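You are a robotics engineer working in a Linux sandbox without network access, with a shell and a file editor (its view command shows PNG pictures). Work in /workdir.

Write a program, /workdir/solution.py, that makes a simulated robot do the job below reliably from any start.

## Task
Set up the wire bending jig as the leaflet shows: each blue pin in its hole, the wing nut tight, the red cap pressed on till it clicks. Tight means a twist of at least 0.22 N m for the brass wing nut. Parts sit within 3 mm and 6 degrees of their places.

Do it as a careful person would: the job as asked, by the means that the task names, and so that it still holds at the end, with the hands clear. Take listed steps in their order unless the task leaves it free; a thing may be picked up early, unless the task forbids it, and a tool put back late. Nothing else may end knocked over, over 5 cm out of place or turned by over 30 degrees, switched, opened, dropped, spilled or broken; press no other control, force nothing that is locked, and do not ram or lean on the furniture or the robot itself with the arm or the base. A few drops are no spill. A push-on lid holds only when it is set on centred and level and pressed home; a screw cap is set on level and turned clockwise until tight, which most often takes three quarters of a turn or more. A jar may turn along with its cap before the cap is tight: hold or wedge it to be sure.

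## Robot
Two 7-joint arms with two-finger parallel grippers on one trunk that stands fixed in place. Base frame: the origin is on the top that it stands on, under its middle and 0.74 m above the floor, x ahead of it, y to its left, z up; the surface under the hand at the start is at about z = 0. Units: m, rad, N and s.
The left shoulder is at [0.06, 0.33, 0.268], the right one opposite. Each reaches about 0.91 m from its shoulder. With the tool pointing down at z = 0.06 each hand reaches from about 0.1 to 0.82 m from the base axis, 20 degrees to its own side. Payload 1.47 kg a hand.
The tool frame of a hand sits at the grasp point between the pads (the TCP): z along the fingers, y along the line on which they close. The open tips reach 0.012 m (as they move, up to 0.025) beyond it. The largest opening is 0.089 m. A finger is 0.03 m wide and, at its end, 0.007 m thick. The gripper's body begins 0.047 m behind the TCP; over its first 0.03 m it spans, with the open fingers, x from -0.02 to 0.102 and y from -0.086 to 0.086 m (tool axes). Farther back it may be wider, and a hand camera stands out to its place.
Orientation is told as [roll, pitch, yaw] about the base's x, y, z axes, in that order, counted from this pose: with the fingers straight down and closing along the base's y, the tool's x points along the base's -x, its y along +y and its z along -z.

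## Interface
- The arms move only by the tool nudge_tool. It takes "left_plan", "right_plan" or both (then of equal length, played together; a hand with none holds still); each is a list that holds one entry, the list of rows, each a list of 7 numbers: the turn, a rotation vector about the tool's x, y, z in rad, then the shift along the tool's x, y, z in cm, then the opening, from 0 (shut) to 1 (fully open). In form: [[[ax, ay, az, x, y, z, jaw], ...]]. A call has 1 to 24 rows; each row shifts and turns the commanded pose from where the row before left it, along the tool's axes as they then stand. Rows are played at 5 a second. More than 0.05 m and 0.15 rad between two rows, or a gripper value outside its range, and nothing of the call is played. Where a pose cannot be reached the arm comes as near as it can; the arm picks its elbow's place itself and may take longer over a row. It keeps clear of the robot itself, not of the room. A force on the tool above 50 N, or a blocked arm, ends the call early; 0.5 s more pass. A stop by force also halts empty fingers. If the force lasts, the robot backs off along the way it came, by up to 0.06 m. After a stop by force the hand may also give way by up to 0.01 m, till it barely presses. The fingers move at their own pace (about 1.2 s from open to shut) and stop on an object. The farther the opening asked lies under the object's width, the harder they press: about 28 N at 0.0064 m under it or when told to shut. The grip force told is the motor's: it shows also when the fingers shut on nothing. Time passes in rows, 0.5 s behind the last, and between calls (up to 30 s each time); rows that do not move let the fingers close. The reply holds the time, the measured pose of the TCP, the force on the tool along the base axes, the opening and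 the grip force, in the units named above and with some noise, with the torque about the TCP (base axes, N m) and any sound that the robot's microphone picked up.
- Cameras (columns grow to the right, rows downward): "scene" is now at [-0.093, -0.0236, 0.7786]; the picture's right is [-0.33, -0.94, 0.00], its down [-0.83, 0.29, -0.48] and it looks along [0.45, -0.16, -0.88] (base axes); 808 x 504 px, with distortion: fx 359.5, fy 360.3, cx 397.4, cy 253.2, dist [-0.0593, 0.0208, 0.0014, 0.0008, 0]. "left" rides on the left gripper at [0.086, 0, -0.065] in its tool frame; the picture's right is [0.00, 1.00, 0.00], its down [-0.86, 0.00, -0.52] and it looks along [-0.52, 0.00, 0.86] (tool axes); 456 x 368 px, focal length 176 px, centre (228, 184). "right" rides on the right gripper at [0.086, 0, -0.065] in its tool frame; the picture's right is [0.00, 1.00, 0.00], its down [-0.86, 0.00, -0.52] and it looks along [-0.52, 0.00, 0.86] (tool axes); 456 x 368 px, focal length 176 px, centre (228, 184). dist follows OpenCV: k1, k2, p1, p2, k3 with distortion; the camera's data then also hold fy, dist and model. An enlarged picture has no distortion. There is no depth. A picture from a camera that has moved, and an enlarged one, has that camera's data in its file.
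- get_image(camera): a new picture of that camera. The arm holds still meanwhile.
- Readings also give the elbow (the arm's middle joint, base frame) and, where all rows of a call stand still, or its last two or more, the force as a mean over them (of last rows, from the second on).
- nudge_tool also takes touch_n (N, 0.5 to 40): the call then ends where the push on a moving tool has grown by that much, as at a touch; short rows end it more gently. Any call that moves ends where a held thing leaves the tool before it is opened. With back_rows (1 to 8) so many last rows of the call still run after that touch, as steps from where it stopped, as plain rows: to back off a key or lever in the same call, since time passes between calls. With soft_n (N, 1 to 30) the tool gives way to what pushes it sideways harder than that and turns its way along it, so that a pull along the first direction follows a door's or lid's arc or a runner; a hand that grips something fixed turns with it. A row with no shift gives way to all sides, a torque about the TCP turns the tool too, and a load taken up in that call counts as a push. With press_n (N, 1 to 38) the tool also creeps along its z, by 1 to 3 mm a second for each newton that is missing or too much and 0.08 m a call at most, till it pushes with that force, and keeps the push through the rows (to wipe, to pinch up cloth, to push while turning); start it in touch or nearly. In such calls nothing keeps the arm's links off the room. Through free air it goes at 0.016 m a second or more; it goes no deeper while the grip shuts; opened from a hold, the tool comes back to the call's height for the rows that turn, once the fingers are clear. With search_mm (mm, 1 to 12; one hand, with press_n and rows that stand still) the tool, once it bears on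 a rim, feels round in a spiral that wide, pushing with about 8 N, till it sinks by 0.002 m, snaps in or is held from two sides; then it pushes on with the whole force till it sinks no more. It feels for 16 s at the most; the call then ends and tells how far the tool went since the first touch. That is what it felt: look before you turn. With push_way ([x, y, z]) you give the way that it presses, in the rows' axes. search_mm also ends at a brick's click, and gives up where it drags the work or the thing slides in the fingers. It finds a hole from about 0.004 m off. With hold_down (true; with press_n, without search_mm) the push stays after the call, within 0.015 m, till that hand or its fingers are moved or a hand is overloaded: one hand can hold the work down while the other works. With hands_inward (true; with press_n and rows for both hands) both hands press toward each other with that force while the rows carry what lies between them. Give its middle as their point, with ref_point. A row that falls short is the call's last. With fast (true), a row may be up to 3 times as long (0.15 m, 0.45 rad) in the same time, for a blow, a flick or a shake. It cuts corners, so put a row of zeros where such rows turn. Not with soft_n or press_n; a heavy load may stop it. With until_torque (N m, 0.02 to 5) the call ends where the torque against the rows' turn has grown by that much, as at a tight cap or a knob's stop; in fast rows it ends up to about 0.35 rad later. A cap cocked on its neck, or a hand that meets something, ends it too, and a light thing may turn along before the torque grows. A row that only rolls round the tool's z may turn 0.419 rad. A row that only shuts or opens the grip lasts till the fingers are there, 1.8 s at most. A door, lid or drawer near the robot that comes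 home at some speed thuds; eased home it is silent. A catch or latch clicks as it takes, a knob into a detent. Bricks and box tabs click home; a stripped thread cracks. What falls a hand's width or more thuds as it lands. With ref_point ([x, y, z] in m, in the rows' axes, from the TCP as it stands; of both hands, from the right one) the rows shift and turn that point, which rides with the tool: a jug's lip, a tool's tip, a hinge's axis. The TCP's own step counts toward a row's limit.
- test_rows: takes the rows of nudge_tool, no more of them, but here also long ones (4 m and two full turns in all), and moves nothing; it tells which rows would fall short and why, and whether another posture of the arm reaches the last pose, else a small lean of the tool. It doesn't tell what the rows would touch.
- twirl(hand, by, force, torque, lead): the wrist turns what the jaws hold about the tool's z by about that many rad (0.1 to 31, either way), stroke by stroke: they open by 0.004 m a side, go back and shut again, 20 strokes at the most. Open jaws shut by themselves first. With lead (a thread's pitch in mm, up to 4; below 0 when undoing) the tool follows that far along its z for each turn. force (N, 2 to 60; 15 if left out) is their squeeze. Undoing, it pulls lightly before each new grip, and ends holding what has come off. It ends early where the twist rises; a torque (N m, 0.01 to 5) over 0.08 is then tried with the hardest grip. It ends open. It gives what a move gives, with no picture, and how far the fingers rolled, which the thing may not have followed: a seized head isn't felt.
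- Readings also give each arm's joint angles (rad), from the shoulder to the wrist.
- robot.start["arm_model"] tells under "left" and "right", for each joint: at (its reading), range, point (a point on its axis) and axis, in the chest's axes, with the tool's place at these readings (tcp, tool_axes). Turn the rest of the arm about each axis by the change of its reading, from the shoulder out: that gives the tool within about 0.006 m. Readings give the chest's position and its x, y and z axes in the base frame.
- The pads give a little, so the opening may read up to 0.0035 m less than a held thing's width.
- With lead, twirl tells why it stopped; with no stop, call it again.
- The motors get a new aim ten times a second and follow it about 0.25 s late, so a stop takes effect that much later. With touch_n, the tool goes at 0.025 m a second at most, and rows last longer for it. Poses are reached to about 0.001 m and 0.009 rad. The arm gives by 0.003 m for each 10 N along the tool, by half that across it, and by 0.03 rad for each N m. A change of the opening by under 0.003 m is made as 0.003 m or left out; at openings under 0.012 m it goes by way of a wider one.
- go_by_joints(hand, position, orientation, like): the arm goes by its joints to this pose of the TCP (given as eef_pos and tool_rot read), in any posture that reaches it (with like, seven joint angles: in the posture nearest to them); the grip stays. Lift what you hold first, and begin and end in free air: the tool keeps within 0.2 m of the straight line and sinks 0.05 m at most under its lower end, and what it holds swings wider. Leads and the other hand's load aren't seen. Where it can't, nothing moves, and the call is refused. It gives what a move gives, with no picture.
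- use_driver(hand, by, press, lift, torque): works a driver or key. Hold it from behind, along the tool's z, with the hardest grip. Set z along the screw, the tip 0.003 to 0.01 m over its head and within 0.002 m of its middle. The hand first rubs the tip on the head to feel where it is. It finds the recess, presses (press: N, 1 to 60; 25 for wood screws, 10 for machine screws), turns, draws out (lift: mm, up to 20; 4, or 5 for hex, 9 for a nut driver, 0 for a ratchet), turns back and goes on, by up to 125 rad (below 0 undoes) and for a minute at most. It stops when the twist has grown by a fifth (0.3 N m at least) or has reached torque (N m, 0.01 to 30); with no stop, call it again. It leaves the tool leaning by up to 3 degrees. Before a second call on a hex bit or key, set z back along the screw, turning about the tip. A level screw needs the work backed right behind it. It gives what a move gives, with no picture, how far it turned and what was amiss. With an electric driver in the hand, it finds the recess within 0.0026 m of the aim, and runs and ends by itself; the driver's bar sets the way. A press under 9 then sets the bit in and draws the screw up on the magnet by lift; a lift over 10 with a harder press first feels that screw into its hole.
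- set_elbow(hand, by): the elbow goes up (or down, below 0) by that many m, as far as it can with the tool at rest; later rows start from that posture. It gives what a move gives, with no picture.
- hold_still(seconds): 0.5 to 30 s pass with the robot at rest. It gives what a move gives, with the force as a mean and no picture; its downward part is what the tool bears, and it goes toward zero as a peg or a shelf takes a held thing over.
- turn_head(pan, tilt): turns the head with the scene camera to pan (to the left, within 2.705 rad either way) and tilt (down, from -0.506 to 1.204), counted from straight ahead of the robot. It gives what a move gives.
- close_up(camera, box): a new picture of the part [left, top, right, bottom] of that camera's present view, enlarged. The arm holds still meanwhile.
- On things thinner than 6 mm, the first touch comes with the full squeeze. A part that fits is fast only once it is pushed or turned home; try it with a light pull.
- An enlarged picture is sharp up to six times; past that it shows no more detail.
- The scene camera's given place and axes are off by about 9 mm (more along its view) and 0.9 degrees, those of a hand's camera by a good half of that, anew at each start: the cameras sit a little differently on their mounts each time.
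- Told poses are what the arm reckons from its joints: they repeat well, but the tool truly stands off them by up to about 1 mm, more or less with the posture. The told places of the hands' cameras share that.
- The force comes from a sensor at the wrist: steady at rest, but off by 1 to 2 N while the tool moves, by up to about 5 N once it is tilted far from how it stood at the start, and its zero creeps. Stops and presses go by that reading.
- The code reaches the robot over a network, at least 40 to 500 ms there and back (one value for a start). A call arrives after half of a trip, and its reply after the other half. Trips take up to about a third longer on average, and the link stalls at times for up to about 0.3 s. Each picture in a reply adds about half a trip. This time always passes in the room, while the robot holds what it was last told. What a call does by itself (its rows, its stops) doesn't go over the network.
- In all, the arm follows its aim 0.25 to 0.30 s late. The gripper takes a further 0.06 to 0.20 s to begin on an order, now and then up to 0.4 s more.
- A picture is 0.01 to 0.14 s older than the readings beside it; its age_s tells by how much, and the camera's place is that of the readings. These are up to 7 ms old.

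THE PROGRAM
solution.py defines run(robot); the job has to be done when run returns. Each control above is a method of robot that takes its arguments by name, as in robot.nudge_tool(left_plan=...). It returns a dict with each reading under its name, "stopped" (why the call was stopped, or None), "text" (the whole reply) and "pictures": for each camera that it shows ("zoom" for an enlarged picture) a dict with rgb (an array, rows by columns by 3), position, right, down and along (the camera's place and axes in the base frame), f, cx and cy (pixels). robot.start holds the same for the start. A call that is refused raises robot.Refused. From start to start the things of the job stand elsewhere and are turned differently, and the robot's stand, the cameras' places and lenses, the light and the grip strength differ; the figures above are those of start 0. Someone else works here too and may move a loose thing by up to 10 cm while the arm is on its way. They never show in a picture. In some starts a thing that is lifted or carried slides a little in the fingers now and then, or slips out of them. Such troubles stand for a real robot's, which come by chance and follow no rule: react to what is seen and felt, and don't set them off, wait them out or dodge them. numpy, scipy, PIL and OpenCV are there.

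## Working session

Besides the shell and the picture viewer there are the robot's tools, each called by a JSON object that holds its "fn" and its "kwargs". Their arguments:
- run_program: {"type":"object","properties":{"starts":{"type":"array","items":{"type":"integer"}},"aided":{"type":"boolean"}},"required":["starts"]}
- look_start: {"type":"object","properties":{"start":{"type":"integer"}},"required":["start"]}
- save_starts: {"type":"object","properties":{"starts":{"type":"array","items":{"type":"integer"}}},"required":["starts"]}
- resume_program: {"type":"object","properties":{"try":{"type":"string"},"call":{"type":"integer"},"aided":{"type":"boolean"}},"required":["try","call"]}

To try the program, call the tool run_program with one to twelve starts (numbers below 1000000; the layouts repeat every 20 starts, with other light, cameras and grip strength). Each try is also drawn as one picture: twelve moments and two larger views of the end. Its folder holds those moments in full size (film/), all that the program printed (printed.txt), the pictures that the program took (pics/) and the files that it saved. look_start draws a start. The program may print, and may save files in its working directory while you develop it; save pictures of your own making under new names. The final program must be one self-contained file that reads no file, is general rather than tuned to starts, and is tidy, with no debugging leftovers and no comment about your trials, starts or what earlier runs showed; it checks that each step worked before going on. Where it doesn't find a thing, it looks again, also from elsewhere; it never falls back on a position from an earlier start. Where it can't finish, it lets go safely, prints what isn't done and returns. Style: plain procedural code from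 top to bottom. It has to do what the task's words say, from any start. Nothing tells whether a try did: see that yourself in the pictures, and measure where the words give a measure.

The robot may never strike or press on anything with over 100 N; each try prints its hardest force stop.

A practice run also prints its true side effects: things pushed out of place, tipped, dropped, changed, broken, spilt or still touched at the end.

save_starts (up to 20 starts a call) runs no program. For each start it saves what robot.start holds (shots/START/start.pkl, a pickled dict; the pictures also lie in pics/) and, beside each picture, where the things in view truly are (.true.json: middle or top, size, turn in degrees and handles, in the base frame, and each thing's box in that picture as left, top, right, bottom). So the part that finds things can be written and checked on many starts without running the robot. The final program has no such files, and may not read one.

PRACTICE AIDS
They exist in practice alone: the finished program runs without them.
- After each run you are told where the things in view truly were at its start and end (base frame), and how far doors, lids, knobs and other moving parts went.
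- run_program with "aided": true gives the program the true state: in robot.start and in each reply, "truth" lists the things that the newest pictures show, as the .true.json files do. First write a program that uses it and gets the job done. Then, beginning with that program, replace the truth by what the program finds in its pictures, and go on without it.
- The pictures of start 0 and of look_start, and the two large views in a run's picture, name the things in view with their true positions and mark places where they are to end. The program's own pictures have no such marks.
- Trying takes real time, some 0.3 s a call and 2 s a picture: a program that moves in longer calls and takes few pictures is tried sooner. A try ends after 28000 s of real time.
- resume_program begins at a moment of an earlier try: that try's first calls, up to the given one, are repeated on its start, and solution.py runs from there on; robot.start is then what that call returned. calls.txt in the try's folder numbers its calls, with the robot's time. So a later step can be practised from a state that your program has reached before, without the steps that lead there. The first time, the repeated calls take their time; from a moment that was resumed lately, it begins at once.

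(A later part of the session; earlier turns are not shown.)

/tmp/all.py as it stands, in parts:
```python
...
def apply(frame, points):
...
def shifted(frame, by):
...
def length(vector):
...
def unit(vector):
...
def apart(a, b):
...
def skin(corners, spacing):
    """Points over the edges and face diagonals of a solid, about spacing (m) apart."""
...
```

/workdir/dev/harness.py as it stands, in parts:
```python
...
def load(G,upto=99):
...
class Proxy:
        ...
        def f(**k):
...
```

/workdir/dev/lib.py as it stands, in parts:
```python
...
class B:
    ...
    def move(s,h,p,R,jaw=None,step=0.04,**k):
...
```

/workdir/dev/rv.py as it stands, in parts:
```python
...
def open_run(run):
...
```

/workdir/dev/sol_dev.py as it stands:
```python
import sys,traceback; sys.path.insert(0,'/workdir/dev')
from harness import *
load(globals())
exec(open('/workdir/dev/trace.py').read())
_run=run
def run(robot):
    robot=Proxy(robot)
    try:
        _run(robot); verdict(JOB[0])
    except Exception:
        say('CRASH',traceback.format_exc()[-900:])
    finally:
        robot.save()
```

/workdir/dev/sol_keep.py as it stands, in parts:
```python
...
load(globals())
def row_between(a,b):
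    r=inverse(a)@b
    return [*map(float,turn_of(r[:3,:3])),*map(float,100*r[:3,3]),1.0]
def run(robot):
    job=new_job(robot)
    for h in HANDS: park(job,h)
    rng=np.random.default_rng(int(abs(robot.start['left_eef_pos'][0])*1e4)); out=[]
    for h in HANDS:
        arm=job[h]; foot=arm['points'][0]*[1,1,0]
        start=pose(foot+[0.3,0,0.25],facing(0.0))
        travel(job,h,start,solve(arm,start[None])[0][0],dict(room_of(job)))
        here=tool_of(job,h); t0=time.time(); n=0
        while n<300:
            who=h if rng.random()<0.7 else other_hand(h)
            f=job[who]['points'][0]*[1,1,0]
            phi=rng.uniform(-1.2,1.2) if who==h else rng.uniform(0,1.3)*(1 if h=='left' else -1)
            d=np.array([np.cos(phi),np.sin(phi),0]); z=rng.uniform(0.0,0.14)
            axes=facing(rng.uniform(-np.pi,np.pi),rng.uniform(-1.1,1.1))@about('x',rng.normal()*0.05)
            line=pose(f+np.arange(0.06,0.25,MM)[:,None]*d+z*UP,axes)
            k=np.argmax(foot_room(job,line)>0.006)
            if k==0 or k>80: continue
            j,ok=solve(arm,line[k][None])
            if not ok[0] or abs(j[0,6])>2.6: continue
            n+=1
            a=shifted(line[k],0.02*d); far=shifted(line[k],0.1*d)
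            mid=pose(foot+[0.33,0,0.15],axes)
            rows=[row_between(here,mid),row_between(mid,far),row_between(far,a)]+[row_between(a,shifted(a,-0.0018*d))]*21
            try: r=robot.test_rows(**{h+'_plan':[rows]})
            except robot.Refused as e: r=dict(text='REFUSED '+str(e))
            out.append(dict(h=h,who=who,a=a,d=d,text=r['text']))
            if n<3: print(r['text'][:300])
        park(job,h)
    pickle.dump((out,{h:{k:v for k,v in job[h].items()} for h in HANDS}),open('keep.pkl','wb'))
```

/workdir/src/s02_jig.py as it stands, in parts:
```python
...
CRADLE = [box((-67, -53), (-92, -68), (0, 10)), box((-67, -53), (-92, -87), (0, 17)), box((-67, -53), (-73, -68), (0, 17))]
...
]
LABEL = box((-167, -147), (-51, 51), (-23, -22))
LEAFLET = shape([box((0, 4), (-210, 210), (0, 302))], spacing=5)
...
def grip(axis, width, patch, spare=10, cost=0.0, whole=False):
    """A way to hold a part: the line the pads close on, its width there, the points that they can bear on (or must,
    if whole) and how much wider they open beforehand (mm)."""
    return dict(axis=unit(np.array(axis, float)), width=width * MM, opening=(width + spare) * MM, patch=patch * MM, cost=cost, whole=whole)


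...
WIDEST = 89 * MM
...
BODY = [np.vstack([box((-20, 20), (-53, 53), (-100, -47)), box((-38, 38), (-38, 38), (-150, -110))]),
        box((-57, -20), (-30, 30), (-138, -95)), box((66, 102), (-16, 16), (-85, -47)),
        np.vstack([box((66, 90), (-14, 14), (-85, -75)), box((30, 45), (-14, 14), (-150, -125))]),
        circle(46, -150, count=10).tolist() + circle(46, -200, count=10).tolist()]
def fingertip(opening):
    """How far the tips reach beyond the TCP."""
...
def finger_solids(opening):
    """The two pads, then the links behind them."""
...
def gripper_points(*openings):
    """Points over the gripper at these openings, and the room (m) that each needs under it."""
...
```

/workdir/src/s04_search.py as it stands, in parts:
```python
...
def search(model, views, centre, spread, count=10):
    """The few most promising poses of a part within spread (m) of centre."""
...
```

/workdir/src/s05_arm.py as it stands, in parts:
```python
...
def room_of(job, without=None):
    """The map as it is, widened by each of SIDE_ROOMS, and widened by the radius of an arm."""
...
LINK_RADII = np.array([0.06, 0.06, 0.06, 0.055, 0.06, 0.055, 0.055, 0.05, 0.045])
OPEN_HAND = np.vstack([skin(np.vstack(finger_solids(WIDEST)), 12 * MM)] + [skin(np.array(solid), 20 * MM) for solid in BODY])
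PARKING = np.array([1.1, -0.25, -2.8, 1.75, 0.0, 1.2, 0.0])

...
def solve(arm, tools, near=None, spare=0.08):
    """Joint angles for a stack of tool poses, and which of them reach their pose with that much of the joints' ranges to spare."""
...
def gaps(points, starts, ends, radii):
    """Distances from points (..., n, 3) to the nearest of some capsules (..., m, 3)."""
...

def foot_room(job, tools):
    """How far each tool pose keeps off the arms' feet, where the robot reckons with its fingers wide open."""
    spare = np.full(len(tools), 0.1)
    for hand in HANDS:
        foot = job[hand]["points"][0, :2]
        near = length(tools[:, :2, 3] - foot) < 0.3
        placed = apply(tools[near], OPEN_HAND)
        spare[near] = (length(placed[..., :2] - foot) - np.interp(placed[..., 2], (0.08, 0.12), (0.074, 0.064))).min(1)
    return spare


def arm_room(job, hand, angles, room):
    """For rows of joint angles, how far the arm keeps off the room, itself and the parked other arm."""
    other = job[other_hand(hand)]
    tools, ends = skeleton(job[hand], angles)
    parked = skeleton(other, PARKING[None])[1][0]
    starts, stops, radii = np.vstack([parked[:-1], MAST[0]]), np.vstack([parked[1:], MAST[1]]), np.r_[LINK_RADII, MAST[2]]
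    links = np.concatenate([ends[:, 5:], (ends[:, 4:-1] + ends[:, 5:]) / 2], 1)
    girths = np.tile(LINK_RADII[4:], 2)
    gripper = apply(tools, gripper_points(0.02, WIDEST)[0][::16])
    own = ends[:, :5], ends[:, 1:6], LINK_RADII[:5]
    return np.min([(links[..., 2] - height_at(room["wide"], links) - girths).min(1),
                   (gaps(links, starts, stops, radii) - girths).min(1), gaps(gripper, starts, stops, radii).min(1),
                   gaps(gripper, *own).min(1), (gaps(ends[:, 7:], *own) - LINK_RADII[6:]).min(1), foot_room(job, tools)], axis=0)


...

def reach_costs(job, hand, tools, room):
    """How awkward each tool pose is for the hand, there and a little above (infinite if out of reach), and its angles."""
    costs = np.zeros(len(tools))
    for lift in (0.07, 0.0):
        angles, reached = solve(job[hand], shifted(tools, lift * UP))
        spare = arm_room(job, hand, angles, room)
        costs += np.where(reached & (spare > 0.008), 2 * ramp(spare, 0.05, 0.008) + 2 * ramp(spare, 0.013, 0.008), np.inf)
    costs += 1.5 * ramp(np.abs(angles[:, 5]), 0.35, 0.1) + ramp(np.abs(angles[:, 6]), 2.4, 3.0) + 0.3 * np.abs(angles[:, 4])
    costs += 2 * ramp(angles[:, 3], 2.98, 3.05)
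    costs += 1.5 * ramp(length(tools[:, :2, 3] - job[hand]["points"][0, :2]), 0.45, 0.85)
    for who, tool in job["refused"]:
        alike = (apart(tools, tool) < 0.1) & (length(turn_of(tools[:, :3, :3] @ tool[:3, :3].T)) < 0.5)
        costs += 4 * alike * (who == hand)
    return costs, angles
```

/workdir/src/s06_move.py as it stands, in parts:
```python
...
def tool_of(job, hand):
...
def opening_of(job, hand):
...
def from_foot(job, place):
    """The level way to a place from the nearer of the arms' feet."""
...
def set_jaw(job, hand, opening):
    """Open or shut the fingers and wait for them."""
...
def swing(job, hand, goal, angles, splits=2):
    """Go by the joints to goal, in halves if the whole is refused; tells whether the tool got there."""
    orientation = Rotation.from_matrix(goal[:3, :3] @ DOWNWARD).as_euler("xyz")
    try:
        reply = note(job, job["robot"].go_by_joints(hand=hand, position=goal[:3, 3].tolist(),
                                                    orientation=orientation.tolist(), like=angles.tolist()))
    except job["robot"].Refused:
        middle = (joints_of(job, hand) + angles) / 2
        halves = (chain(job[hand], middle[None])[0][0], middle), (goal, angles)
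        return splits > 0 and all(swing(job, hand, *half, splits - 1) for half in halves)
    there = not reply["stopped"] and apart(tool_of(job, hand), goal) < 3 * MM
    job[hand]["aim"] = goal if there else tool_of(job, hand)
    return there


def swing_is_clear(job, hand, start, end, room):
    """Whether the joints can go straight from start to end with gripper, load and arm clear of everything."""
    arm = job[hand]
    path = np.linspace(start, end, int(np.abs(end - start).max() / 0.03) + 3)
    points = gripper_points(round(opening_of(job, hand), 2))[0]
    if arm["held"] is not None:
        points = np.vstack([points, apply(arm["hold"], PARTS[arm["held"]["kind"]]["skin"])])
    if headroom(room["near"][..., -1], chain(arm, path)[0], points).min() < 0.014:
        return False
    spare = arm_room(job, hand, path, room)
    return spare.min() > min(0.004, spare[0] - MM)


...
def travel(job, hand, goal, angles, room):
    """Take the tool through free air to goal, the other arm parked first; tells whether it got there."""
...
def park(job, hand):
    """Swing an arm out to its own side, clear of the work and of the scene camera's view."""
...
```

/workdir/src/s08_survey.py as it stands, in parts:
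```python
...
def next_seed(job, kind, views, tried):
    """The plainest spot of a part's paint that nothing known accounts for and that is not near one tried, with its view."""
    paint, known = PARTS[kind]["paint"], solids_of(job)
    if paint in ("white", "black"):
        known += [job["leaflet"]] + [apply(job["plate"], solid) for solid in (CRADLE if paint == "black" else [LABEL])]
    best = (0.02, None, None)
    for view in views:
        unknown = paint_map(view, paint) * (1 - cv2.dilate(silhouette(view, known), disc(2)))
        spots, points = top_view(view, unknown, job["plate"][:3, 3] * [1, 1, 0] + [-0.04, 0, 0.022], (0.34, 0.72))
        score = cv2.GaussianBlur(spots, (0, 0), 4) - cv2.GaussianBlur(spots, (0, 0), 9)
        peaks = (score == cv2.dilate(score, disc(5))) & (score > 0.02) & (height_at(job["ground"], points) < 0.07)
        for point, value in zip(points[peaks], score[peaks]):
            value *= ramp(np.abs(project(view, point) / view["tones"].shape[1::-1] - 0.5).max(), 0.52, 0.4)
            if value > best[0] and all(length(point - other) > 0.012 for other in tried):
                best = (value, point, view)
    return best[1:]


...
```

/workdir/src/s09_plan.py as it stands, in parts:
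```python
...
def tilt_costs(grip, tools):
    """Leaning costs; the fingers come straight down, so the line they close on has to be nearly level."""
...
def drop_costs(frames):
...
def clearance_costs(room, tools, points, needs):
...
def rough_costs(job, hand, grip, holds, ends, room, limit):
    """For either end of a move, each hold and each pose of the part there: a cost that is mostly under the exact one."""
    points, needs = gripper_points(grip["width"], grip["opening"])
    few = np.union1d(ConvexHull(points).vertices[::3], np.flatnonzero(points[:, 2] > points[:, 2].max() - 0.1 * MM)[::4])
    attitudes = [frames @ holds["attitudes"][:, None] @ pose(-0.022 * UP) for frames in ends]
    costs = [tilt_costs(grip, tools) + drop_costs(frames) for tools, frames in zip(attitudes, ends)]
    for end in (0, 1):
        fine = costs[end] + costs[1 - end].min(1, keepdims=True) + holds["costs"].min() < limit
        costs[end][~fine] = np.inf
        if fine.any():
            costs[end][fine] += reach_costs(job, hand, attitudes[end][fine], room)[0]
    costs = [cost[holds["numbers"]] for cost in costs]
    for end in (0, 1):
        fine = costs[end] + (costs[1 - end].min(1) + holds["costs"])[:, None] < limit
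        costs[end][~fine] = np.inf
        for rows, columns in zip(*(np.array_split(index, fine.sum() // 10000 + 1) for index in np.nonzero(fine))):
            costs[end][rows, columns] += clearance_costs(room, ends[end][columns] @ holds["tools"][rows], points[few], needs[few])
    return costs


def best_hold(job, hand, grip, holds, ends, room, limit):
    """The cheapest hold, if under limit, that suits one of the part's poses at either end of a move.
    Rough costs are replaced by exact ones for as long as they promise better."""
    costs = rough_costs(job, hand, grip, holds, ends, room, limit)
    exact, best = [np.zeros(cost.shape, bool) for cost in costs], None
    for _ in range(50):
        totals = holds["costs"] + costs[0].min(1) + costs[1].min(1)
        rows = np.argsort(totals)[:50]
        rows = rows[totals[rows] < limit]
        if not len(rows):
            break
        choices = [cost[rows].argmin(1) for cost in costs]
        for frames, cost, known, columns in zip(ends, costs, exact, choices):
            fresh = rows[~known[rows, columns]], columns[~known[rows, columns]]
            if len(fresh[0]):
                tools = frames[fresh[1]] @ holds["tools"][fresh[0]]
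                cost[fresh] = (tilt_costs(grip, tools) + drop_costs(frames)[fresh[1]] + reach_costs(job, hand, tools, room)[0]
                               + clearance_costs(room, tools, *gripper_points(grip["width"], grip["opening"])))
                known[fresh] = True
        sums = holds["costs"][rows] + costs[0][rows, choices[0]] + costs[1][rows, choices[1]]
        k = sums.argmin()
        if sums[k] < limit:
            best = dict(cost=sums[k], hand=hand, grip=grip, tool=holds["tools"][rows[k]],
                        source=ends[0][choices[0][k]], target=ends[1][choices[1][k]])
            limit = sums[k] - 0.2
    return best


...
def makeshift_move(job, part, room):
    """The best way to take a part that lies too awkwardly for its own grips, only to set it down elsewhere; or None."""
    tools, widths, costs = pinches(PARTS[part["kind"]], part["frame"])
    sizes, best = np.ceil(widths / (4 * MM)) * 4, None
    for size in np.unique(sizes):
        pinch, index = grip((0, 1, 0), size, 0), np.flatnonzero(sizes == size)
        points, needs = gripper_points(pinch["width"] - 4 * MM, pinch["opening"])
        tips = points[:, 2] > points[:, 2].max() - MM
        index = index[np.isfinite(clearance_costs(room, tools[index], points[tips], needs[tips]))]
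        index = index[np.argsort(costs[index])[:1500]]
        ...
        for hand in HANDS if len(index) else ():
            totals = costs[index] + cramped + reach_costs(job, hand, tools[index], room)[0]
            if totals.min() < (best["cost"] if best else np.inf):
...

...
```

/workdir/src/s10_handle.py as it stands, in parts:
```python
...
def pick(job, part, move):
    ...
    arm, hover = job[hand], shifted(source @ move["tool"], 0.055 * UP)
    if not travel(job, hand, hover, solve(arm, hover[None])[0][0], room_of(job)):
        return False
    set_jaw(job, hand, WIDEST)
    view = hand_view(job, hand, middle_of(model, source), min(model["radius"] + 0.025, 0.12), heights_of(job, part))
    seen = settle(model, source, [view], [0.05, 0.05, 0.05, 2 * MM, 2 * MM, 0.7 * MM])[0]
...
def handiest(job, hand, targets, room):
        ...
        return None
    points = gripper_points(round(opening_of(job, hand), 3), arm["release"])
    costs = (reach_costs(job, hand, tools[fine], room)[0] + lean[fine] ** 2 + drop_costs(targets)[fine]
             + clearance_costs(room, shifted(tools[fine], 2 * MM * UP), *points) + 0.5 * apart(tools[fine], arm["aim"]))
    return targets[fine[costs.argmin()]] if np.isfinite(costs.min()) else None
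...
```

View /workdir/pics/keep.png

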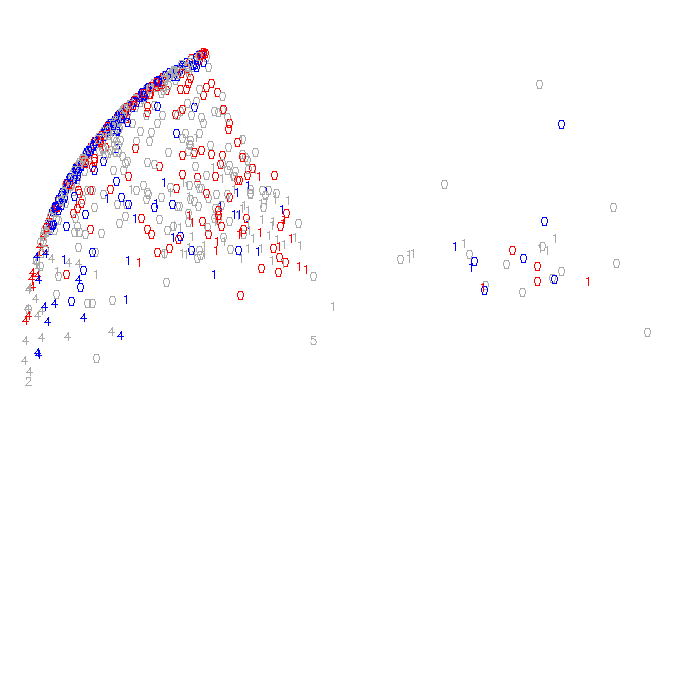

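```bash
cd /workdir && cat > dev/t36.py <<'EOF'
exec(open('/workdir/dev/rv.py').read())
import re
D=pickle.load(open('/workdir/data/keep.pkl','rb'))
T=np.array([shifted(d['T'],-d['arms'][d['who']]['points'][0]*[1,1,0]) for d in D])
fr=np.array([foot_room(d['arms'],d['T'][None])[0] for d in D]); T=T[fr<0.02]
# poses that were not refused even at the end of the rows
N=[]
for s in (0,1):
    out,arms=pickle.load(open('/workdir/runs/028_start%d/keep.pkl'%s,'rb'))
    N+=[shifted(o['a'],-0.0018*19*o['d']-arms[o['who']]['points'][0]*[1,1,0]) for o in out if 'short' not in o['text']]
N=np.array(N); print(len(N))
def resid(x,T=T):
    B=x[:4*NB].reshape(-1,4); G=x[4*NB:].reshape(-1,4)
    Gs=np.vstack([G,G*[1,-1,1,1]]); P=apply(T,Gs[:,:3])
    out=[]
    for a,b in ((0,0),(1,2)):
        A,Bb=B[a],B[b]; s=np.clip((P-A[:3])@(Bb[:3]-A[:3])/max(length(Bb[:3]-A[:3])**2,1e-9),0,1)
        out.append(length(P-A[:3]-s[...,None]*(Bb[:3]-A[:3]))-(A[3]+s*(Bb[3]-A[3]))-Gs[:,3])
    return np.min(out,0).min(1)
NB=3
B0=[(15,0,59,65),(10,0,110,58),(0,0,270,58)]
G0=[(0,46,4,19),(0,47,-18,19),(0,62,-42,20),(0,42,-65,26),(-17,4,-93,42),(84,0,-65,13),(-45,10,-125,22),(0,0,-165,50),(0,0,-200,54)]
rng=np.random.default_rng(0); best=None
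x0=np.r_[np.ravel(B0),np.ravel(G0)]*MM
for it in range(10):
    xs=(x0 if best is None else best.x)+(rng.normal(size=len(x0))*3*MM if it else 0)
    r=least_squares(lambda x:np.r_[resid(x)/MM,np.minimum(resid(x,N),0)/MM,(x-x0)/MM*0.05],xs,loss='soft_l1',f_scale=1.5,x_scale=MM,max_nfev=40)
    if best is None or r.cost<best.cost: best=r; print(it,round(r.cost),np.percentile(resid(r.x)/MM,[1,5,25,50,75,95,99]).round(1),np.percentile(resid(r.x,N)/MM,[1,25,50]).round(1))
print((best.x.reshape(-1,4)/MM).round(1))
for run,cs in (('026_start54',(570,597,626)),('026_start55',(105,109))):
    job,log=open_run(run)
    for c in cs:
        job['now']=log[c-1][2]; Tn=tool_of(job,'left'); Tn=shifted(Tn,-Tn[:3,3]+from_foot(job,Tn[:3,3])+Tn[2,3]*UP)
        print(run,c,(resid(best.x,shifted(Tn,np.arange(-20,21,10)[:,None]*MM*UP))/MM).round(1))
EOF
time python dev/t36.py
```

```text
108
0 1091 [-5.8 -3.8 -1.3  0.   1.4  3.5  5. ] [-3.7  0.5  2.6]
1 1023 [-5.4 -3.8 -1.3  0.   1.5  3.3  4.4] [-2.4  1.   3.2]
2 1019 [-5.5 -3.8 -1.3  0.1  1.5  3.3  4.4] [-2.4  1.   3. ]
5 1018 [-5.5 -3.8 -1.4  0.1  1.5  3.3  4.4] [-2.3  1.   3.1]
[[  15.8   -0.1   60.6   58.6]
 [   8.3   -0.7  118.2   52.6]
 [   4.2   -2.6  270.2   54.7]
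 [  -8.    47.5    7.9   19.3]
 [  -0.1   43.5   -4.9   29.8]
 [   1.7   57.4  -47.2   29.3]
 [   0.    42.   -65.    26. ]
 [ -46.3   18.6  -77.3   14.5]
 [  84.     0.   -65.    13. ]
 [ -62.4   15.3 -105.4    6.8]
 [   0.    -0.  -165.    50. ]
 [  -0.     0.  -200.    54. ]]
026_start54 570 [ 2.9  6.  10.1 14.  13.7]
026_start54 597 [ 8.5 11.  14.4 18.6 20. ]
026_start54 626 [10.6  7.6  5.5  3.6  2.8]
026_start55 105 [12.3  8.3  5.3  3.3  2.3]
026_start55 109 [10.8  7.3  4.7  3.1  2.2]
real	0m19.626s
user	0m36.974s
sys	0m1.130s
```

```bash
cd /workdir && python - <<'EOF'
s=open('dev/sol_keep.py').read()
s=s.replace("def row_between(a,b):","JAW=[1.0]\ndef row_between(a,b):").replace(",1.0]\ndef run",",JAW[0]]\ndef run")
s=s.replace("        while n<300:\n","        while n<400:\n            w=(0.0,0.02,0.035,0.055)[n//100]\n            if w!=arm['jaw']: set_jaw(job,h,w); JAW[0]=w/WIDEST\n")
s=s.replace("k=np.argmax(foot_room(job,line)>0.006)","G=np.vstack([skin(np.vstack(finger_solids(w)),12*MM)]+[skin(np.array(b),20*MM) for b in BODY]); P=apply(line,G)\n            k=np.argmax((length(P[...,:2]-f[:2])-np.interp(P[...,2],(0.08,0.12),(0.074,0.064))).min(1)>0.010)")
s=s.replace("out.append(dict(h=h,","out.append(dict(w=w,h=h,").replace("if n<3: print(r['text'][:300])","")
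s=s.replace("        park(job,h)\n    pickle","        set_jaw(job,h,WIDEST); park(job,h)\n    pickle")
open('dev/sol_keep.py','w').write(s); print(s)
EOF
cp dev/sol_keep.py solution.py
```

```text
import sys,traceback,re; sys.path.insert(0,'/workdir/dev')
from harness import *
load(globals())
JAW=[1.0]
def row_between(a,b):
    r=inverse(a)@b
    return [*map(float,turn_of(r[:3,:3])),*map(float,100*r[:3,3]),JAW[0]]
def run(robot):
    job=new_job(robot)
    for h in HANDS: park(job,h)
    rng=np.random.default_rng(int(abs(robot.start['left_eef_pos'][0])*1e4)); out=[]
    for h in HANDS:
        arm=job[h]; foot=arm['points'][0]*[1,1,0]
        start=pose(foot+[0.3,0,0.25],facing(0.0))
        travel(job,h,start,solve(arm,start[None])[0][0],dict(room_of(job)))
        here=tool_of(job,h); t0=time.time(); n=0
        while n<400:
            w=(0.0,0.02,0.035,0.055)[n//100]
            if w!=arm['jaw']: set_jaw(job,h,w); JAW[0]=w/WIDEST
            who=h if rng.random()<0.7 else other_hand(h)
            f=job[who]['points'][0]*[1,1,0]
            phi=rng.uniform(-1.2,1.2) if who==h else rng.uniform(0,1.3)*(1 if h=='left' else -1)
            d=np.array([np.cos(phi),np.sin(phi),0]); z=rng.uniform(0.0,0.14)
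            axes=facing(rng.uniform(-np.pi,np.pi),rng.uniform(-1.1,1.1))@about('x',rng.normal()*0.05)
            line=pose(f+np.arange(0.06,0.25,MM)[:,None]*d+z*UP,axes)
            G=np.vstack([skin(np.vstack(finger_solids(w)),12*MM)]+[skin(np.array(b),20*MM) for b in BODY]); P=apply(line,G)
            k=np.argmax((length(P[...,:2]-f[:2])-np.interp(P[...,2],(0.08,0.12),(0.074,0.064))).min(1)>0.010)
            if k==0 or k>80: continue
            j,ok=solve(arm,line[k][None])
            if not ok[0] or abs(j[0,6])>2.6: continue
            n+=1
            a=shifted(line[k],0.02*d); far=shifted(line[k],0.1*d)
            mid=pose(foot+[0.33,0,0.15],axes)
            rows=[row_between(here,mid),row_between(mid,far),row_between(far,a)]+[row_between(a,shifted(a,-0.0018*d))]*21
            try: r=robot.test_rows(**{h+'_plan':[rows]})
            except robot.Refused as e: r=dict(text='REFUSED '+str(e))
            out.append(dict(w=w,h=h,who=who,a=a,d=d,text=r['text']))
            
        set_jaw(job,h,WIDEST); park(job,h)
    pickle.dump((out,{h:{k:v for k,v in job[h].items()} for h in HANDS}),open('keep.pkl','wb'))
```

{"fn": "run_program", "kwargs": {"starts": [0,1], "aided": true}}

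```text
start 0: the program ran to its end; ended at 175 s after 816 calls; force stops 0; side effects: none; picture: runs/029_start0/film.png
truly, at the start (base frame, m): blue forming pin middle [0.409, 0.278, 0.034], turned 177.0 degrees; blue forming pin middle [0.376, 0.265, 0.034], turned -137.0 degrees; blue forming pin middle [0.392, 0.191, 0.034], turned -89.0 degrees; blue forming pin middle [0.495, 0.1, 0.034], turned 132.0 degrees; blue forming pin middle [0.45, 0.065, 0.034], turned -90.0 degrees; large black former middle [0.341, 0.151, 0.022], turned 65.0 degrees; large black former middle [0.225, -0.142, 0.022], turned -179.0 degrees; small brass former middle [0.27, -0.029, 0.022], turned -11.0 degrees; yellow stop block middle [0.197, 0.134, 0.015], turned 177.0 degrees; green clamp bar middle [0.207, -0.333, 0.014], turned -131.0 degrees; white pivot collar middle [0.355, -0.287, 0.019], turned 41.0 degrees; bending lever middle [0.45, -0.395, 0.028], turned 0.0 degrees; drilled jig plate middle [0.385, -0.12, 0.041], turned -90.0 degrees; bending jig work board middle [0.365, -0.12, 0.014], turned -90.0 degrees; bending jig leaflet middle [0.631, -0.103, 0.133], turned -90.0 degrees
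truly, at the end (base frame, m): blue forming pin middle [0.409, 0.278, 0.034], turned 177.0 degrees; blue forming pin middle [0.376, 0.265, 0.034], turned -137.0 degrees; blue forming pin middle [0.392, 0.191, 0.034], turned -89.0 degrees; blue forming pin middle [0.495, 0.1, 0.034], turned 132.0 degrees; blue forming pin middle [0.45, 0.065, 0.034], turned -90.0 degrees; large black former middle [0.341, 0.151, 0.022], turned 65.0 degrees; large black former middle [0.225, -0.142, 0.022], turned -179.0 degrees; small brass former middle [0.27, -0.029, 0.022], turned -11.0 degrees; yellow stop block middle [0.197, 0.134, 0.015], turned 177.0 degrees; green clamp bar middle [0.207, -0.333, 0.014], turned -131.0 degrees; white pivot collar middle [0.355, -0.287, 0.019], turned 41.0 degrees; bending lever middle [0.45, -0.395, 0.028], turned 0.0 degrees; brass wing nut middle [0.203, -0.425, 0.01], turned 54.0 degrees; red pivot cap middle [0.234, -0.484, 0.022], turned -48.0 degrees

start 1: the program ran to its end; ended at 254 s after 818 calls; force stops 0; side effects: none; picture: runs/029_start1/film.png
truly, at the start (base frame, m): blue forming pin middle [0.44, 0.195, 0.034], turned 92.0 degrees; blue forming pin middle [0.438, 0.233, 0.034], turned 100.0 degrees; blue forming pin middle [0.317, 0.358, 0.034], turned -84.0 degrees; blue forming pin middle [0.463, 0.148, 0.034], turned 75.0 degrees; blue forming pin middle [0.455, -0.136, 0.034], turned -142.0 degrees; large black former middle [0.21, 0.057, 0.022], turned -88.0 degrees; large black former middle [0.211, 0.133, 0.022], turned -127.0 degrees; small brass former middle [0.168, -0.062, 0.022], turned -4.0 degrees; yellow stop block middle [0.27, 0.307, 0.029], turned 175.0 degrees;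 green clamp bar middle [0.176, -0.285, 0.024], turned -122.0 degrees; white pivot collar middle [0.284, -0.445, 0.019], turned -97.0 degrees; bending lever middle [0.4, -0.345, 0.028], turned 0.0 degrees; brass wing nut middle [0.151, -0.361, 0.01], turned -177.0 degrees; red pivot cap middle [0.29, -0.387, 0.022], turned -38.0 degrees; bending jig leaflet middle [0.594, 0.039, 0.133], turned -92.0 degrees; drilled jig plate middle [0.335, -0.07, 0.041], turned -90.0 degrees
truly, at the end (base frame, m): blue forming pin middle [0.44, 0.195, 0.034], turned 92.0 degrees; blue forming pin middle [0.438, 0.233, 0.034], turned 100.0 degrees; blue forming pin middle [0.317, 0.358, 0.034], turned -84.0 degrees; blue forming pin middle [0.463, 0.148, 0.034], turned 75.0 degrees; blue forming pin middle [0.455, -0.136, 0.034], turned -142.0 degrees; large black former middle [0.21, 0.057, 0.022], turned -88.0 degrees; large black former middle [0.211, 0.133, 0.022], turned -127.0 degrees; small brass former middle [0.168, -0.062, 0.022], turned -4.0 degrees; yellow stop block middle [0.27, 0.307, 0.029], turned 175.0 degrees; green clamp bar middle [0.176, -0.285, 0.024], turned -122.0 degrees; white pivot collar middle [0.284, -0.445, 0.019], turned -97.0 degrees; bending lever middle [0.4, -0.345, 0.028], turned 0.0 degrees; brass wing nut middle [0.151, -0.361, 0.01], turned -177.0 degrees; red pivot cap middle [0.29, -0.387, 0.022], turned -38.0 degrees
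```

```bash
cd /workdir && cp dev/sol_dev.py solution.py; cat > dev/t37.py <<'EOF'
exec(open('/workdir/dev/rv.py').read())
import re,collections
rows=[]
for run in ('028','029'):
  for s in (0,1):
    out,arms=pickle.load(open('/workdir/runs/%s_start%d/keep.pkl'%(run,s),'rb'))
    for o in out:
        f=arms[o['who']]['points'][0]*[1,1,0]; w=o.get('w',WIDEST)
        m=re.search(r'\(row (\d+): ([^;]*); short by ([\d.]+) m and ([\d.]+)',o['text'])
        if not m: rows.append((shifted(o['a'],-0.0018*19*o['d']-f),w,0)); continue
        row=int(m.group(1))
        if 'body' in m.group(2) and row>=3: rows.append((shifted(o['a'],(float(m.group(3))-0.0018*(row-3))*o['d']-f),w,1))
T=np.array([r[0] for r in rows]); W=np.array([r[1] for r in rows]); HIT=np.array([r[2] for r in rows])>0
pickle.dump((T,W,HIT),open('/workdir/data/keep2.pkl','wb'))
J={h:dict(points=np.array([[0.,0,0]])) for h in HANDS}
fr=foot_room(J,T)/MM
for w in np.unique(W):
    m=(W==w)&HIT; P=apply(T[m],np.vstack([skin(np.vstack(finger_solids(w)),12*MM)]+[skin(np.array(b),20*MM) for b in BODY]))
    act=(length(P[...,:2])-np.interp(P[...,2],(0.08,0.12),(0.074,0.064))).min(1)/MM
    print(w,m.sum(),((W==w)&~HIT).sum(),np.percentile(fr[m],[1,5,25,50,75,95,99]).round(),np.percentile(act,[1,5,25,50,75,95,99]).round())
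EOF
python dev/t37.py
```

```text
0.0 238 29 [-30. -27. -19. -10.   8.  18.  64.] [-4. -3.  2.  5.  9. 13. 86.]
0.02 255 36 [-25. -22. -15.  -6.   8.  18.  22.] [-3. -3.  2.  7. 10. 14. 17.]
0.035 219 42 [-20. -15.  -7.   1.  11.  19.  46.] [-3. -2.  2.  5.  9. 13. 60.]
0.055 225 51 [-12.  -8.  -2.   3.  11.  18.  20.] [-3. -1.  2.  5.  8. 12. 15.]
0.089 737 108 [-7. -5. -1.  3.  7. 10. 12.] [-7. -5. -1.  3.  7. 10. 12.]
```

```bash
cd /workdir && cat > dev/t38.py <<'EOF'
exec(open('/workdir/dev/rv.py').read())
T,W,HIT=pickle.load(open('/workdir/data/keep2.pkl','rb'))
NF=3
def resid(x,T=T,W=W):
    B=x[:12].reshape(-1,4); G=x[12:].reshape(-1,4)
    Gs=np.tile(G,(len(T),1,1)); Gs[:,:NF,1]+=W[:,None]/2; Gs[:,:NF,2]+=fingertip(W)[:,None]
    Gs=np.concatenate([Gs,Gs*[1,-1,1,1]],1); P=np.einsum('nij,nkj->nki',T[:,:3,:3],Gs[...,:3])+T[:,None,:3,3]
    out=[]
    for a,b in ((0,0),(1,2)):
        A,Bb=B[a]*[1,0,1,1],B[b]*[1,0,1,1]; s=np.clip((P-A[:3])@(Bb[:3]-A[:3])/max(length(Bb[:3]-A[:3])**2,1e-9),0,1)
        out.append(length(P-A[:3]-s[...,None]*(Bb[:3]-A[:3]))-(A[3]+s*(Bb[3]-A[3]))-Gs[...,3])
    return np.min(out,0).min(1)
B0=[(15,0,59,65),(10,0,110,58),(0,0,270,58)]
G0=[(0,3,-10,19),(0,3,-30,19),(0,15,-55,22),(-15,30,-85,26),(84,0,-65,13),(-45,15,-110,16),(0,0,-165,50),(0,0,-200,54)]
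rng=np.random.default_rng(0); best=None
x0=np.r_[np.ravel(B0),np.ravel(G0)]*MM
use=HIT&(resid(x0)<0.02)
def res(x):
    r=resid(x)/MM; return np.r_[r[use],np.minimum(r[~HIT],0),(x-x0)/MM*0.08]
for it in range(10):
    xs=(x0 if best is None else best.x)+(rng.normal(size=len(x0))*3*MM if it else 0)
    r=least_squares(res,xs,loss='soft_l1',f_scale=1.5,x_scale=MM,max_nfev=40)
    if best is None or r.cost<best.cost: best=r; print(it,round(r.cost),np.percentile(resid(r.x)[use]/MM,[1,5,25,50,75,95,99]).round(1))
print((best.x.reshape(-1,4)/MM).round(1)); r=resid(best.x)/MM
for w in np.unique(W): print(w,np.percentile(r[use&(W==w)],[1,5,25,50,75,95,99,100]).round(1))
print((HIT&~use).sum())
for run,cs in (('026_start54',(570,597,626)),('026_start55',(105,109))):
    job,log=open_run(run)
    for c in cs:
        job['now']=log[c-1][2]; Tn=tool_of(job,'left'); Tn=shifted(Tn,-Tn[:3,3]+from_foot(job,Tn[:3,3])+Tn[2,3]*UP)
        print(run,c,(resid(best.x,shifted(Tn,np.arange(-20,21,10)[:,None]*MM*UP),np.full(5,opening_of(job,'left')))/MM).round(1))
EOF
time python dev/t38.py
```

```text
0 2758 [-5.9 -4.  -1.6  0.1  1.6  3.9  5.4]
1 2751 [-5.9 -4.  -1.6  0.1  1.6  3.8  5.4]
[[  16.3    0.    60.7   61.8]
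 [   9.4   -0.   113.2   55. ]
 [  -1.     0.   269.7   60.7]
 [  -6.8    2.5   -6.    18.2]
 [   1.1   -0.9  -26.6   28.6]
 [  -1.3   44.5  -75.3   16.4]
 [   4.1   36.5  -38.1   24.3]
 [  84.    -0.   -65.    13. ]
 [ -39.2   10.9  -93.3   25.6]
 [   3.    24.4 -143.    37.7]
 [   1.4    1.4 -199.9   51.5]]
0.0 [-5.8 -4.3 -2.  -0.   1.5  3.9  4.6  7.7]
0.02 [-4.8 -3.1 -0.8  0.8  2.4  4.8  6.3  7.1]
0.035 [-5.  -3.2 -1.1  0.5  1.7  4.1  6.9 10.1]
0.055 [-5.3 -4.  -1.8  0.1  1.6  3.9  4.9  5.9]
0.089 [-6.3 -4.4 -1.7 -0.3  1.3  3.2  4.3  7. ]
26
026_start54 570 [-6.9 -5.1 -2.1  2.1  6. ]
026_start54 597 [1.6 1.8 3.2 5.8 9.4]
026_start54 626 [ 8.4  4.7  0.3 -3.1 -5.2]
026_start55 105 [ 6.9  3.2  0.5 -1.9 -4.7]
026_start55 109 [ 6.8  3.6  1.4 -1.5 -3.6]
real	1m11.978s
user	1m29.008s
sys	0m6.540s
```

```bash
cd /workdir && rm -rf data/src_before_030 && cp -r src data/src_before_030 && python - <<'EOF'
import re
def sub(f,a,b,n=1):
    s=open('src/'+f).read(); assert s.count(a)>=1,(f,a); 
    if n==1: assert s.count(a)==1,(f,a,s.count(a))
    open('src/'+f,'w').write(s.replace(a,b))
sub('s05_arm.py','''OPEN_HAND = np.vstack([skin(np.vstack(finger_solids(WIDEST)), 12 * MM)] + [skin(np.array(solid), 20 * MM) for solid in BODY])
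''','''# The robot keeps these balls (x, y, z, radius) of a finger, from its tip, and of half a hand out of the capsules of an arm's foot.
FINGER_BALLS = np.array([(-7, 2.5, -6, 18), (1, -1, -27, 28.5), (-1, 44.5, -75, 16.5)]) * MM
HAND_BALLS = np.array([(4, 36.5, -38, 24.5), (84, 0, -65, 20), (-39, 11, -93, 25.5), (3, 24.5, -143, 38), (0, 0, -200, 52)]) * MM
FOOT = np.array([(16, 0, 60), (9, 0, 113), (3, 0, 190)]) * MM, np.array([(16, 0, 61), (5, 0, 175), (-1, 0, 270)]) * MM, np.array([62, 56, 59]) * MM
ANY_OPENING = (0.02, WIDEST)
''')
s=open('src/s05_arm.py').read()
a=s.index('def foot_room'); b=s.index('def arm_room')
s=s[:a]+'''def foot_room(job, tools, openings):
    """How far each tool pose keeps off the arms' feet, as the robot reckons it, with the fingers at any of these openings."""
    balls = np.vstack([FINGER_BALLS + [0, opening / 2, fingertip(opening), 0] for opening in openings] + [HAND_BALLS])
    balls = np.vstack([balls, balls * [1, -1, 1, 1]])
    centres = apply(tools, balls[:, :3])
    return np.min([gaps(centres - job[hand]["points"][0] * [1, 1, 0], *FOOT) - balls[:, 3] for hand in HANDS], axis=(0, 2)) + 2 * MM


'''+s[b:]
open('src/s05_arm.py','w').write(s)
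sub('s05_arm.py','def arm_room(job, hand, angles, room):','def arm_room(job, hand, angles, room, openings):')
sub('s05_arm.py','gripper_points(0.02, WIDEST)[0][::16]','gripper_points(*openings)[0][::16]')
sub('s05_arm.py',', foot_room(job, tools)], axis=0)',',\n                   foot_room(job, tools, openings)], axis=0)')
sub('s05_arm.py','def reach_costs(job, hand, tools, room):','def reach_costs(job, hand, tools, room, openings=ANY_OPENING):')
sub('s05_arm.py','''        spare = arm_room(job, hand, angles, room)
''','''        spare = np.minimum(arm_room(job, hand, angles, room, openings), foot_room(job, shifted(tools, (0.022 + 0.3 * lift) * UP), openings))
''')
sub('s06_move.py','''    points = gripper_points(round(opening_of(job, hand), 2))[0]
''','''    opening = round(opening_of(job, hand), 3)
    points = gripper_points(opening)[0]
''')
sub('s06_move.py','spare = arm_room(job, hand, path, room)','spare = arm_room(job, hand, path, room, [opening])')
sub('s06_move.py','''    there = not reply["stopped"] and apart(tool_of(job, hand), goal) < 3 * MM
    job[hand]["aim"] = goal if there else tool_of(job, hand)
    return there
''','''    miss = np.inf if reply["stopped"] else apart(tool_of(job, hand), goal)
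    job[hand]["aim"] = goal if miss < 3 * MM else tool_of(job, hand)
    return miss < 8 * MM
''')
sub('s09_plan.py','costs[end][fine] += reach_costs(job, hand, attitudes[end][fine], room)[0]','costs[end][fine] += reach_costs(job, hand, attitudes[end][fine], room, grip["openings"])[0]')
sub('s09_plan.py','''    points, needs = gripper_points(grip["width"], grip["opening"])
    few''','''    points, needs = gripper_points(*grip["openings"])
    few''')
sub('s09_plan.py','''                cost[fresh] = (tilt_costs(grip, tools) + drop_costs(frames)[fresh[1]] + reach_costs(job, hand, tools, room)[0]
                               + clearance_costs(room, tools, *gripper_points(grip["width"], grip["opening"])))''','''                cost[fresh] = (tilt_costs(grip, tools) + drop_costs(frames)[fresh[1]] + reach_costs(job, hand, tools, room, grip["openings"])[0]
                               + clearance_costs(room, tools, *gripper_points(*grip["openings"])))''')
sub('s09_plan.py','totals = costs[index] + cramped + reach_costs(job, hand, tools[index], room)[0]','totals = costs[index] + cramped + reach_costs(job, hand, tools[index], room, pinch["openings"])[0]')
sub('s02_jig.py','''    return dict(axis=unit(np.array(axis, float)), width=width * MM, opening=(width + spare) * MM, patch=patch * MM, cost=cost, whole=whole)''','''    return dict(axis=unit(np.array(axis, float)), width=width * MM, opening=(width + spare) * MM,
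                openings=(width * MM, (width + spare) * MM), patch=patch * MM, cost=cost, whole=whole)''')
sub('s10_handle.py','''    if not travel(job, hand, hover, solve(arm, hover[None])[0][0], room_of(job)):
        return False
    set_jaw(job, hand, WIDEST)
''','''    set_jaw(job, hand, WIDEST if foot_room(job, hover[None], [WIDEST])[0] > 0.01 else move["grip"]["opening"])
    if not travel(job, hand, hover, solve(arm, hover[None])[0][0], room_of(job)):
        return False
''')
sub('s10_handle.py','''    points = gripper_points(round(opening_of(job, hand), 3), arm["release"])
    costs = (reach_costs(job, hand, tools[fine], room)[0] + lean[fine] ** 2 + drop_costs(targets)[fine]
             + clearance_costs(room, shifted(tools[fine], 2 * MM * UP), *points) + 0.5 * apart(tools[fine], arm["aim"]))''','''    openings = round(opening_of(job, hand), 3), arm["release"]
    costs = (reach_costs(job, hand, tools[fine], room, openings)[0] + lean[fine] ** 2 + drop_costs(targets)[fine]
             + clearance_costs(room, shifted(tools[fine], 2 * MM * UP), *gripper_points(*openings)) + 0.5 * apart(tools[fine], arm["aim"]))''')
# dark side faces of the plate
sub('s02_jig.py','''LABEL = box(''','''SHADED = CRADLE + [box((-81, -80), (-110, 110), (-22, 0))] + [box((-80, 80), (y, y + 1), (-22, 0)) for y in (-111, 110)]
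LABEL = box(''')
sub('s08_survey.py','(CRADLE if paint == "black" else [LABEL])','(SHADED if paint == "black" else [LABEL])')
EOF
grep -n "foot_room\|arm_room\|OPEN_HAND" src/*.py dev/t26.py dev/t27.py; cat dev/t26.py; cat dev/both.sh
```

```text
src/s05_arm.py:140:def foot_room(job, tools, openings):
src/s05_arm.py:148:def arm_room(job, hand, angles, room, openings):
src/s05_arm.py:161:                   foot_room(job, tools, openings)], axis=0)
src/s05_arm.py:173:        spare = np.minimum(arm_room(job, hand, angles, room, openings), foot_room(job, shifted(tools, (0.022 + 0.3 * lift) * UP), openings))
src/s06_move.py:92:    spare = arm_room(job, hand, path, room, [opening])
src/s10_handle.py:30:    set_jaw(job, hand, WIDEST if foot_room(job, hover[None], [WIDEST])[0] > 0.01 else move["grip"]["opening"])
exec(open('/workdir/dev/rv.py').read())
for s in sys.argv[1:]:
    job,views,truth=offline(s); job['parts']=[dict(p,rest=np.inf) for p in pickle.load(open(f'data/p{s}.pkl','rb'))]
    out=[]; t=time.time()
    for p in job['parts']:
        if p['frame'] is not None:
            m=PARTS[p['kind']]; p['frame']=squared_up(m,p['frame']); g=headroom(job['floor'],p['frame'],m['corners']); p['frame'][2,3]-=g*(abs(g)<3*MM)
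    for p,(name,kind,place) in zip(job['parts'],STEPS):
        if p['frame'] is None: out.append(kind+' unseen'); p['frame']=job['plate']@place; continue
        m=PARTS[kind]; txt=[]
        for _ in range(5):
            mv=plan_move(job,p,job['plate']@place); txt.append(show(mv).replace(' rNone',''))
            if not mv or mv['rest'] is None or 'target' not in mv: break
            F=squared_up(m,mv['target']); g=headroom(job['floor'],F,m['corners']); F[2,3]-=g*(abs(g)<5*MM); p['frame']=F; p['rest']=mv['rest']
        if len(txt)>1+2*(kind=='nut') or not mv or mv['cost']>7 or mv['rest'] is not None: out.append(kind+': '+' > '.join(txt))
        p['frame']=job['plate']@place
    print(s,' | '.join(out),'%.0fs'%(time.time()-t),flush=True)
export OMP_NUM_THREADS=1
(python $1 20 21 22 23 24 25 26 27 28 29 > /tmp/a.txt 2>&1 &  python $1 30 31 32 33 34 35 36 37 38 39 >/tmp/b.txt 2>&1; wait); cat /tmp/a.txt /tmp/b.txt | sed 's/np.float64//g'
```

```bash
cd /workdir && cat > dev/t39.py <<'EOF'
exec(open('/workdir/dev/rv.py').read())
T,W,HIT=pickle.load(open('/workdir/data/keep2.pkl','rb'))
J={h:dict(points=np.array([[0.,0,0]])) for h in HANDS}
for w in np.unique(W):
    r=foot_room(J,T[(W==w)&HIT],[w])/MM; r=r[r<20]; print(w,np.percentile(r,[1,5,25,50,75,95,99,100]).round(1))
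EOF
python dev/t39.py; time sh dev/both.sh dev/t26.py
```

```text
0.0 [-3.8 -2.6 -0.   1.9  3.4  5.6  6.5  9.7]
0.02 [-2.7 -1.2  1.1  2.9  4.4  7.2  8.8 17.6]
0.035 [-2.8 -1.5  0.9  2.4  3.8  6.1  8.4 13.1]
0.055 [-3.2 -2.5  0.2  2.1  3.6  5.7  6.7  8.1]
0.089 [-4.2 -2.6  0.2  1.6  3.2  5.2  6.3  9.9]
20 nut: r w16 c4.4(30,30) r2 9s
21 bar: l w56 c4.6(15,15) r2 | nut: FAIL 16s
22 bar: r w52 c7.3(37,52) 12s
23 block: l w20 c1.5(30,30) r2 17s
24 block: l w20 c1.4(30,30) r2 | nut: l w32 c2.4(0,0) r2 | pin: r w12 c6.1(3,45) r0 > r w12 c0.7(0,0) | black former: l w30 c7.4(30,31) r0 > l w30 c1.9(29,0) 19s
25 nut: r w40 c3.8(30,30) r2 | cap: r w22 c7.3(30,60) r1 > r w22 c7.2(52,38) 16s
26 bar: r w52 c11.0(50,52) 11s
27  11s
28 block: l w48 c5.3(29,30) r1 > r w48 c6.3(38,52) | pin: r w12 c4.4(27,7) r1 > l w12 c6.7(60,30) | pin unseen 17s
29 pin: l w12 c5.3(28,60) r0 > l w12 c0.5(0,0) 12s
30 pin: l w12 c1.9(5,0) r1 > l w12 c7.0(60,30) 14s
31 nut: l w44 c5.7(15,15) r2 15s
32 nut: l w16 c1.5(0,0) r2 10s
33 nut: l w36 c5.6(45,45) r2 | pin: l w12 c3.6(20,0) r1 > l w12 c5.9(30,60) r0 > l w12 c0.4(0,0) 17s
34 nut: l w12 c3.7(0,0) r2 9s
35 bar: FAIL | nut: r w20 c1.5(30,30) r2 | pin: r w12 c4.3(21,60) r0 > l w12 c0.8(0,0) 23s
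36 nut: l w16 c4.8(45,45) r2 14s
37 pin: l w12 c2.9(13,8) r1 > l w12 c5.7(38,52) r0 > r w12 c0.6(8,8) | black former: r w30 c7.2(3,45) | cap: r w22 c7.1(30,60) r1 > r w22 c7.2(60,30) 20s
38 nut: r w16 c0.9(30,30) r2 13s
39 bar: r w52 c5.7(58,30) r1 > l w52 c7.0(38,52) | nut: r w20 c2.9(30,30) r2 13s
real	2m31.169s
user	4m46.326s
sys	0m3.891s
```

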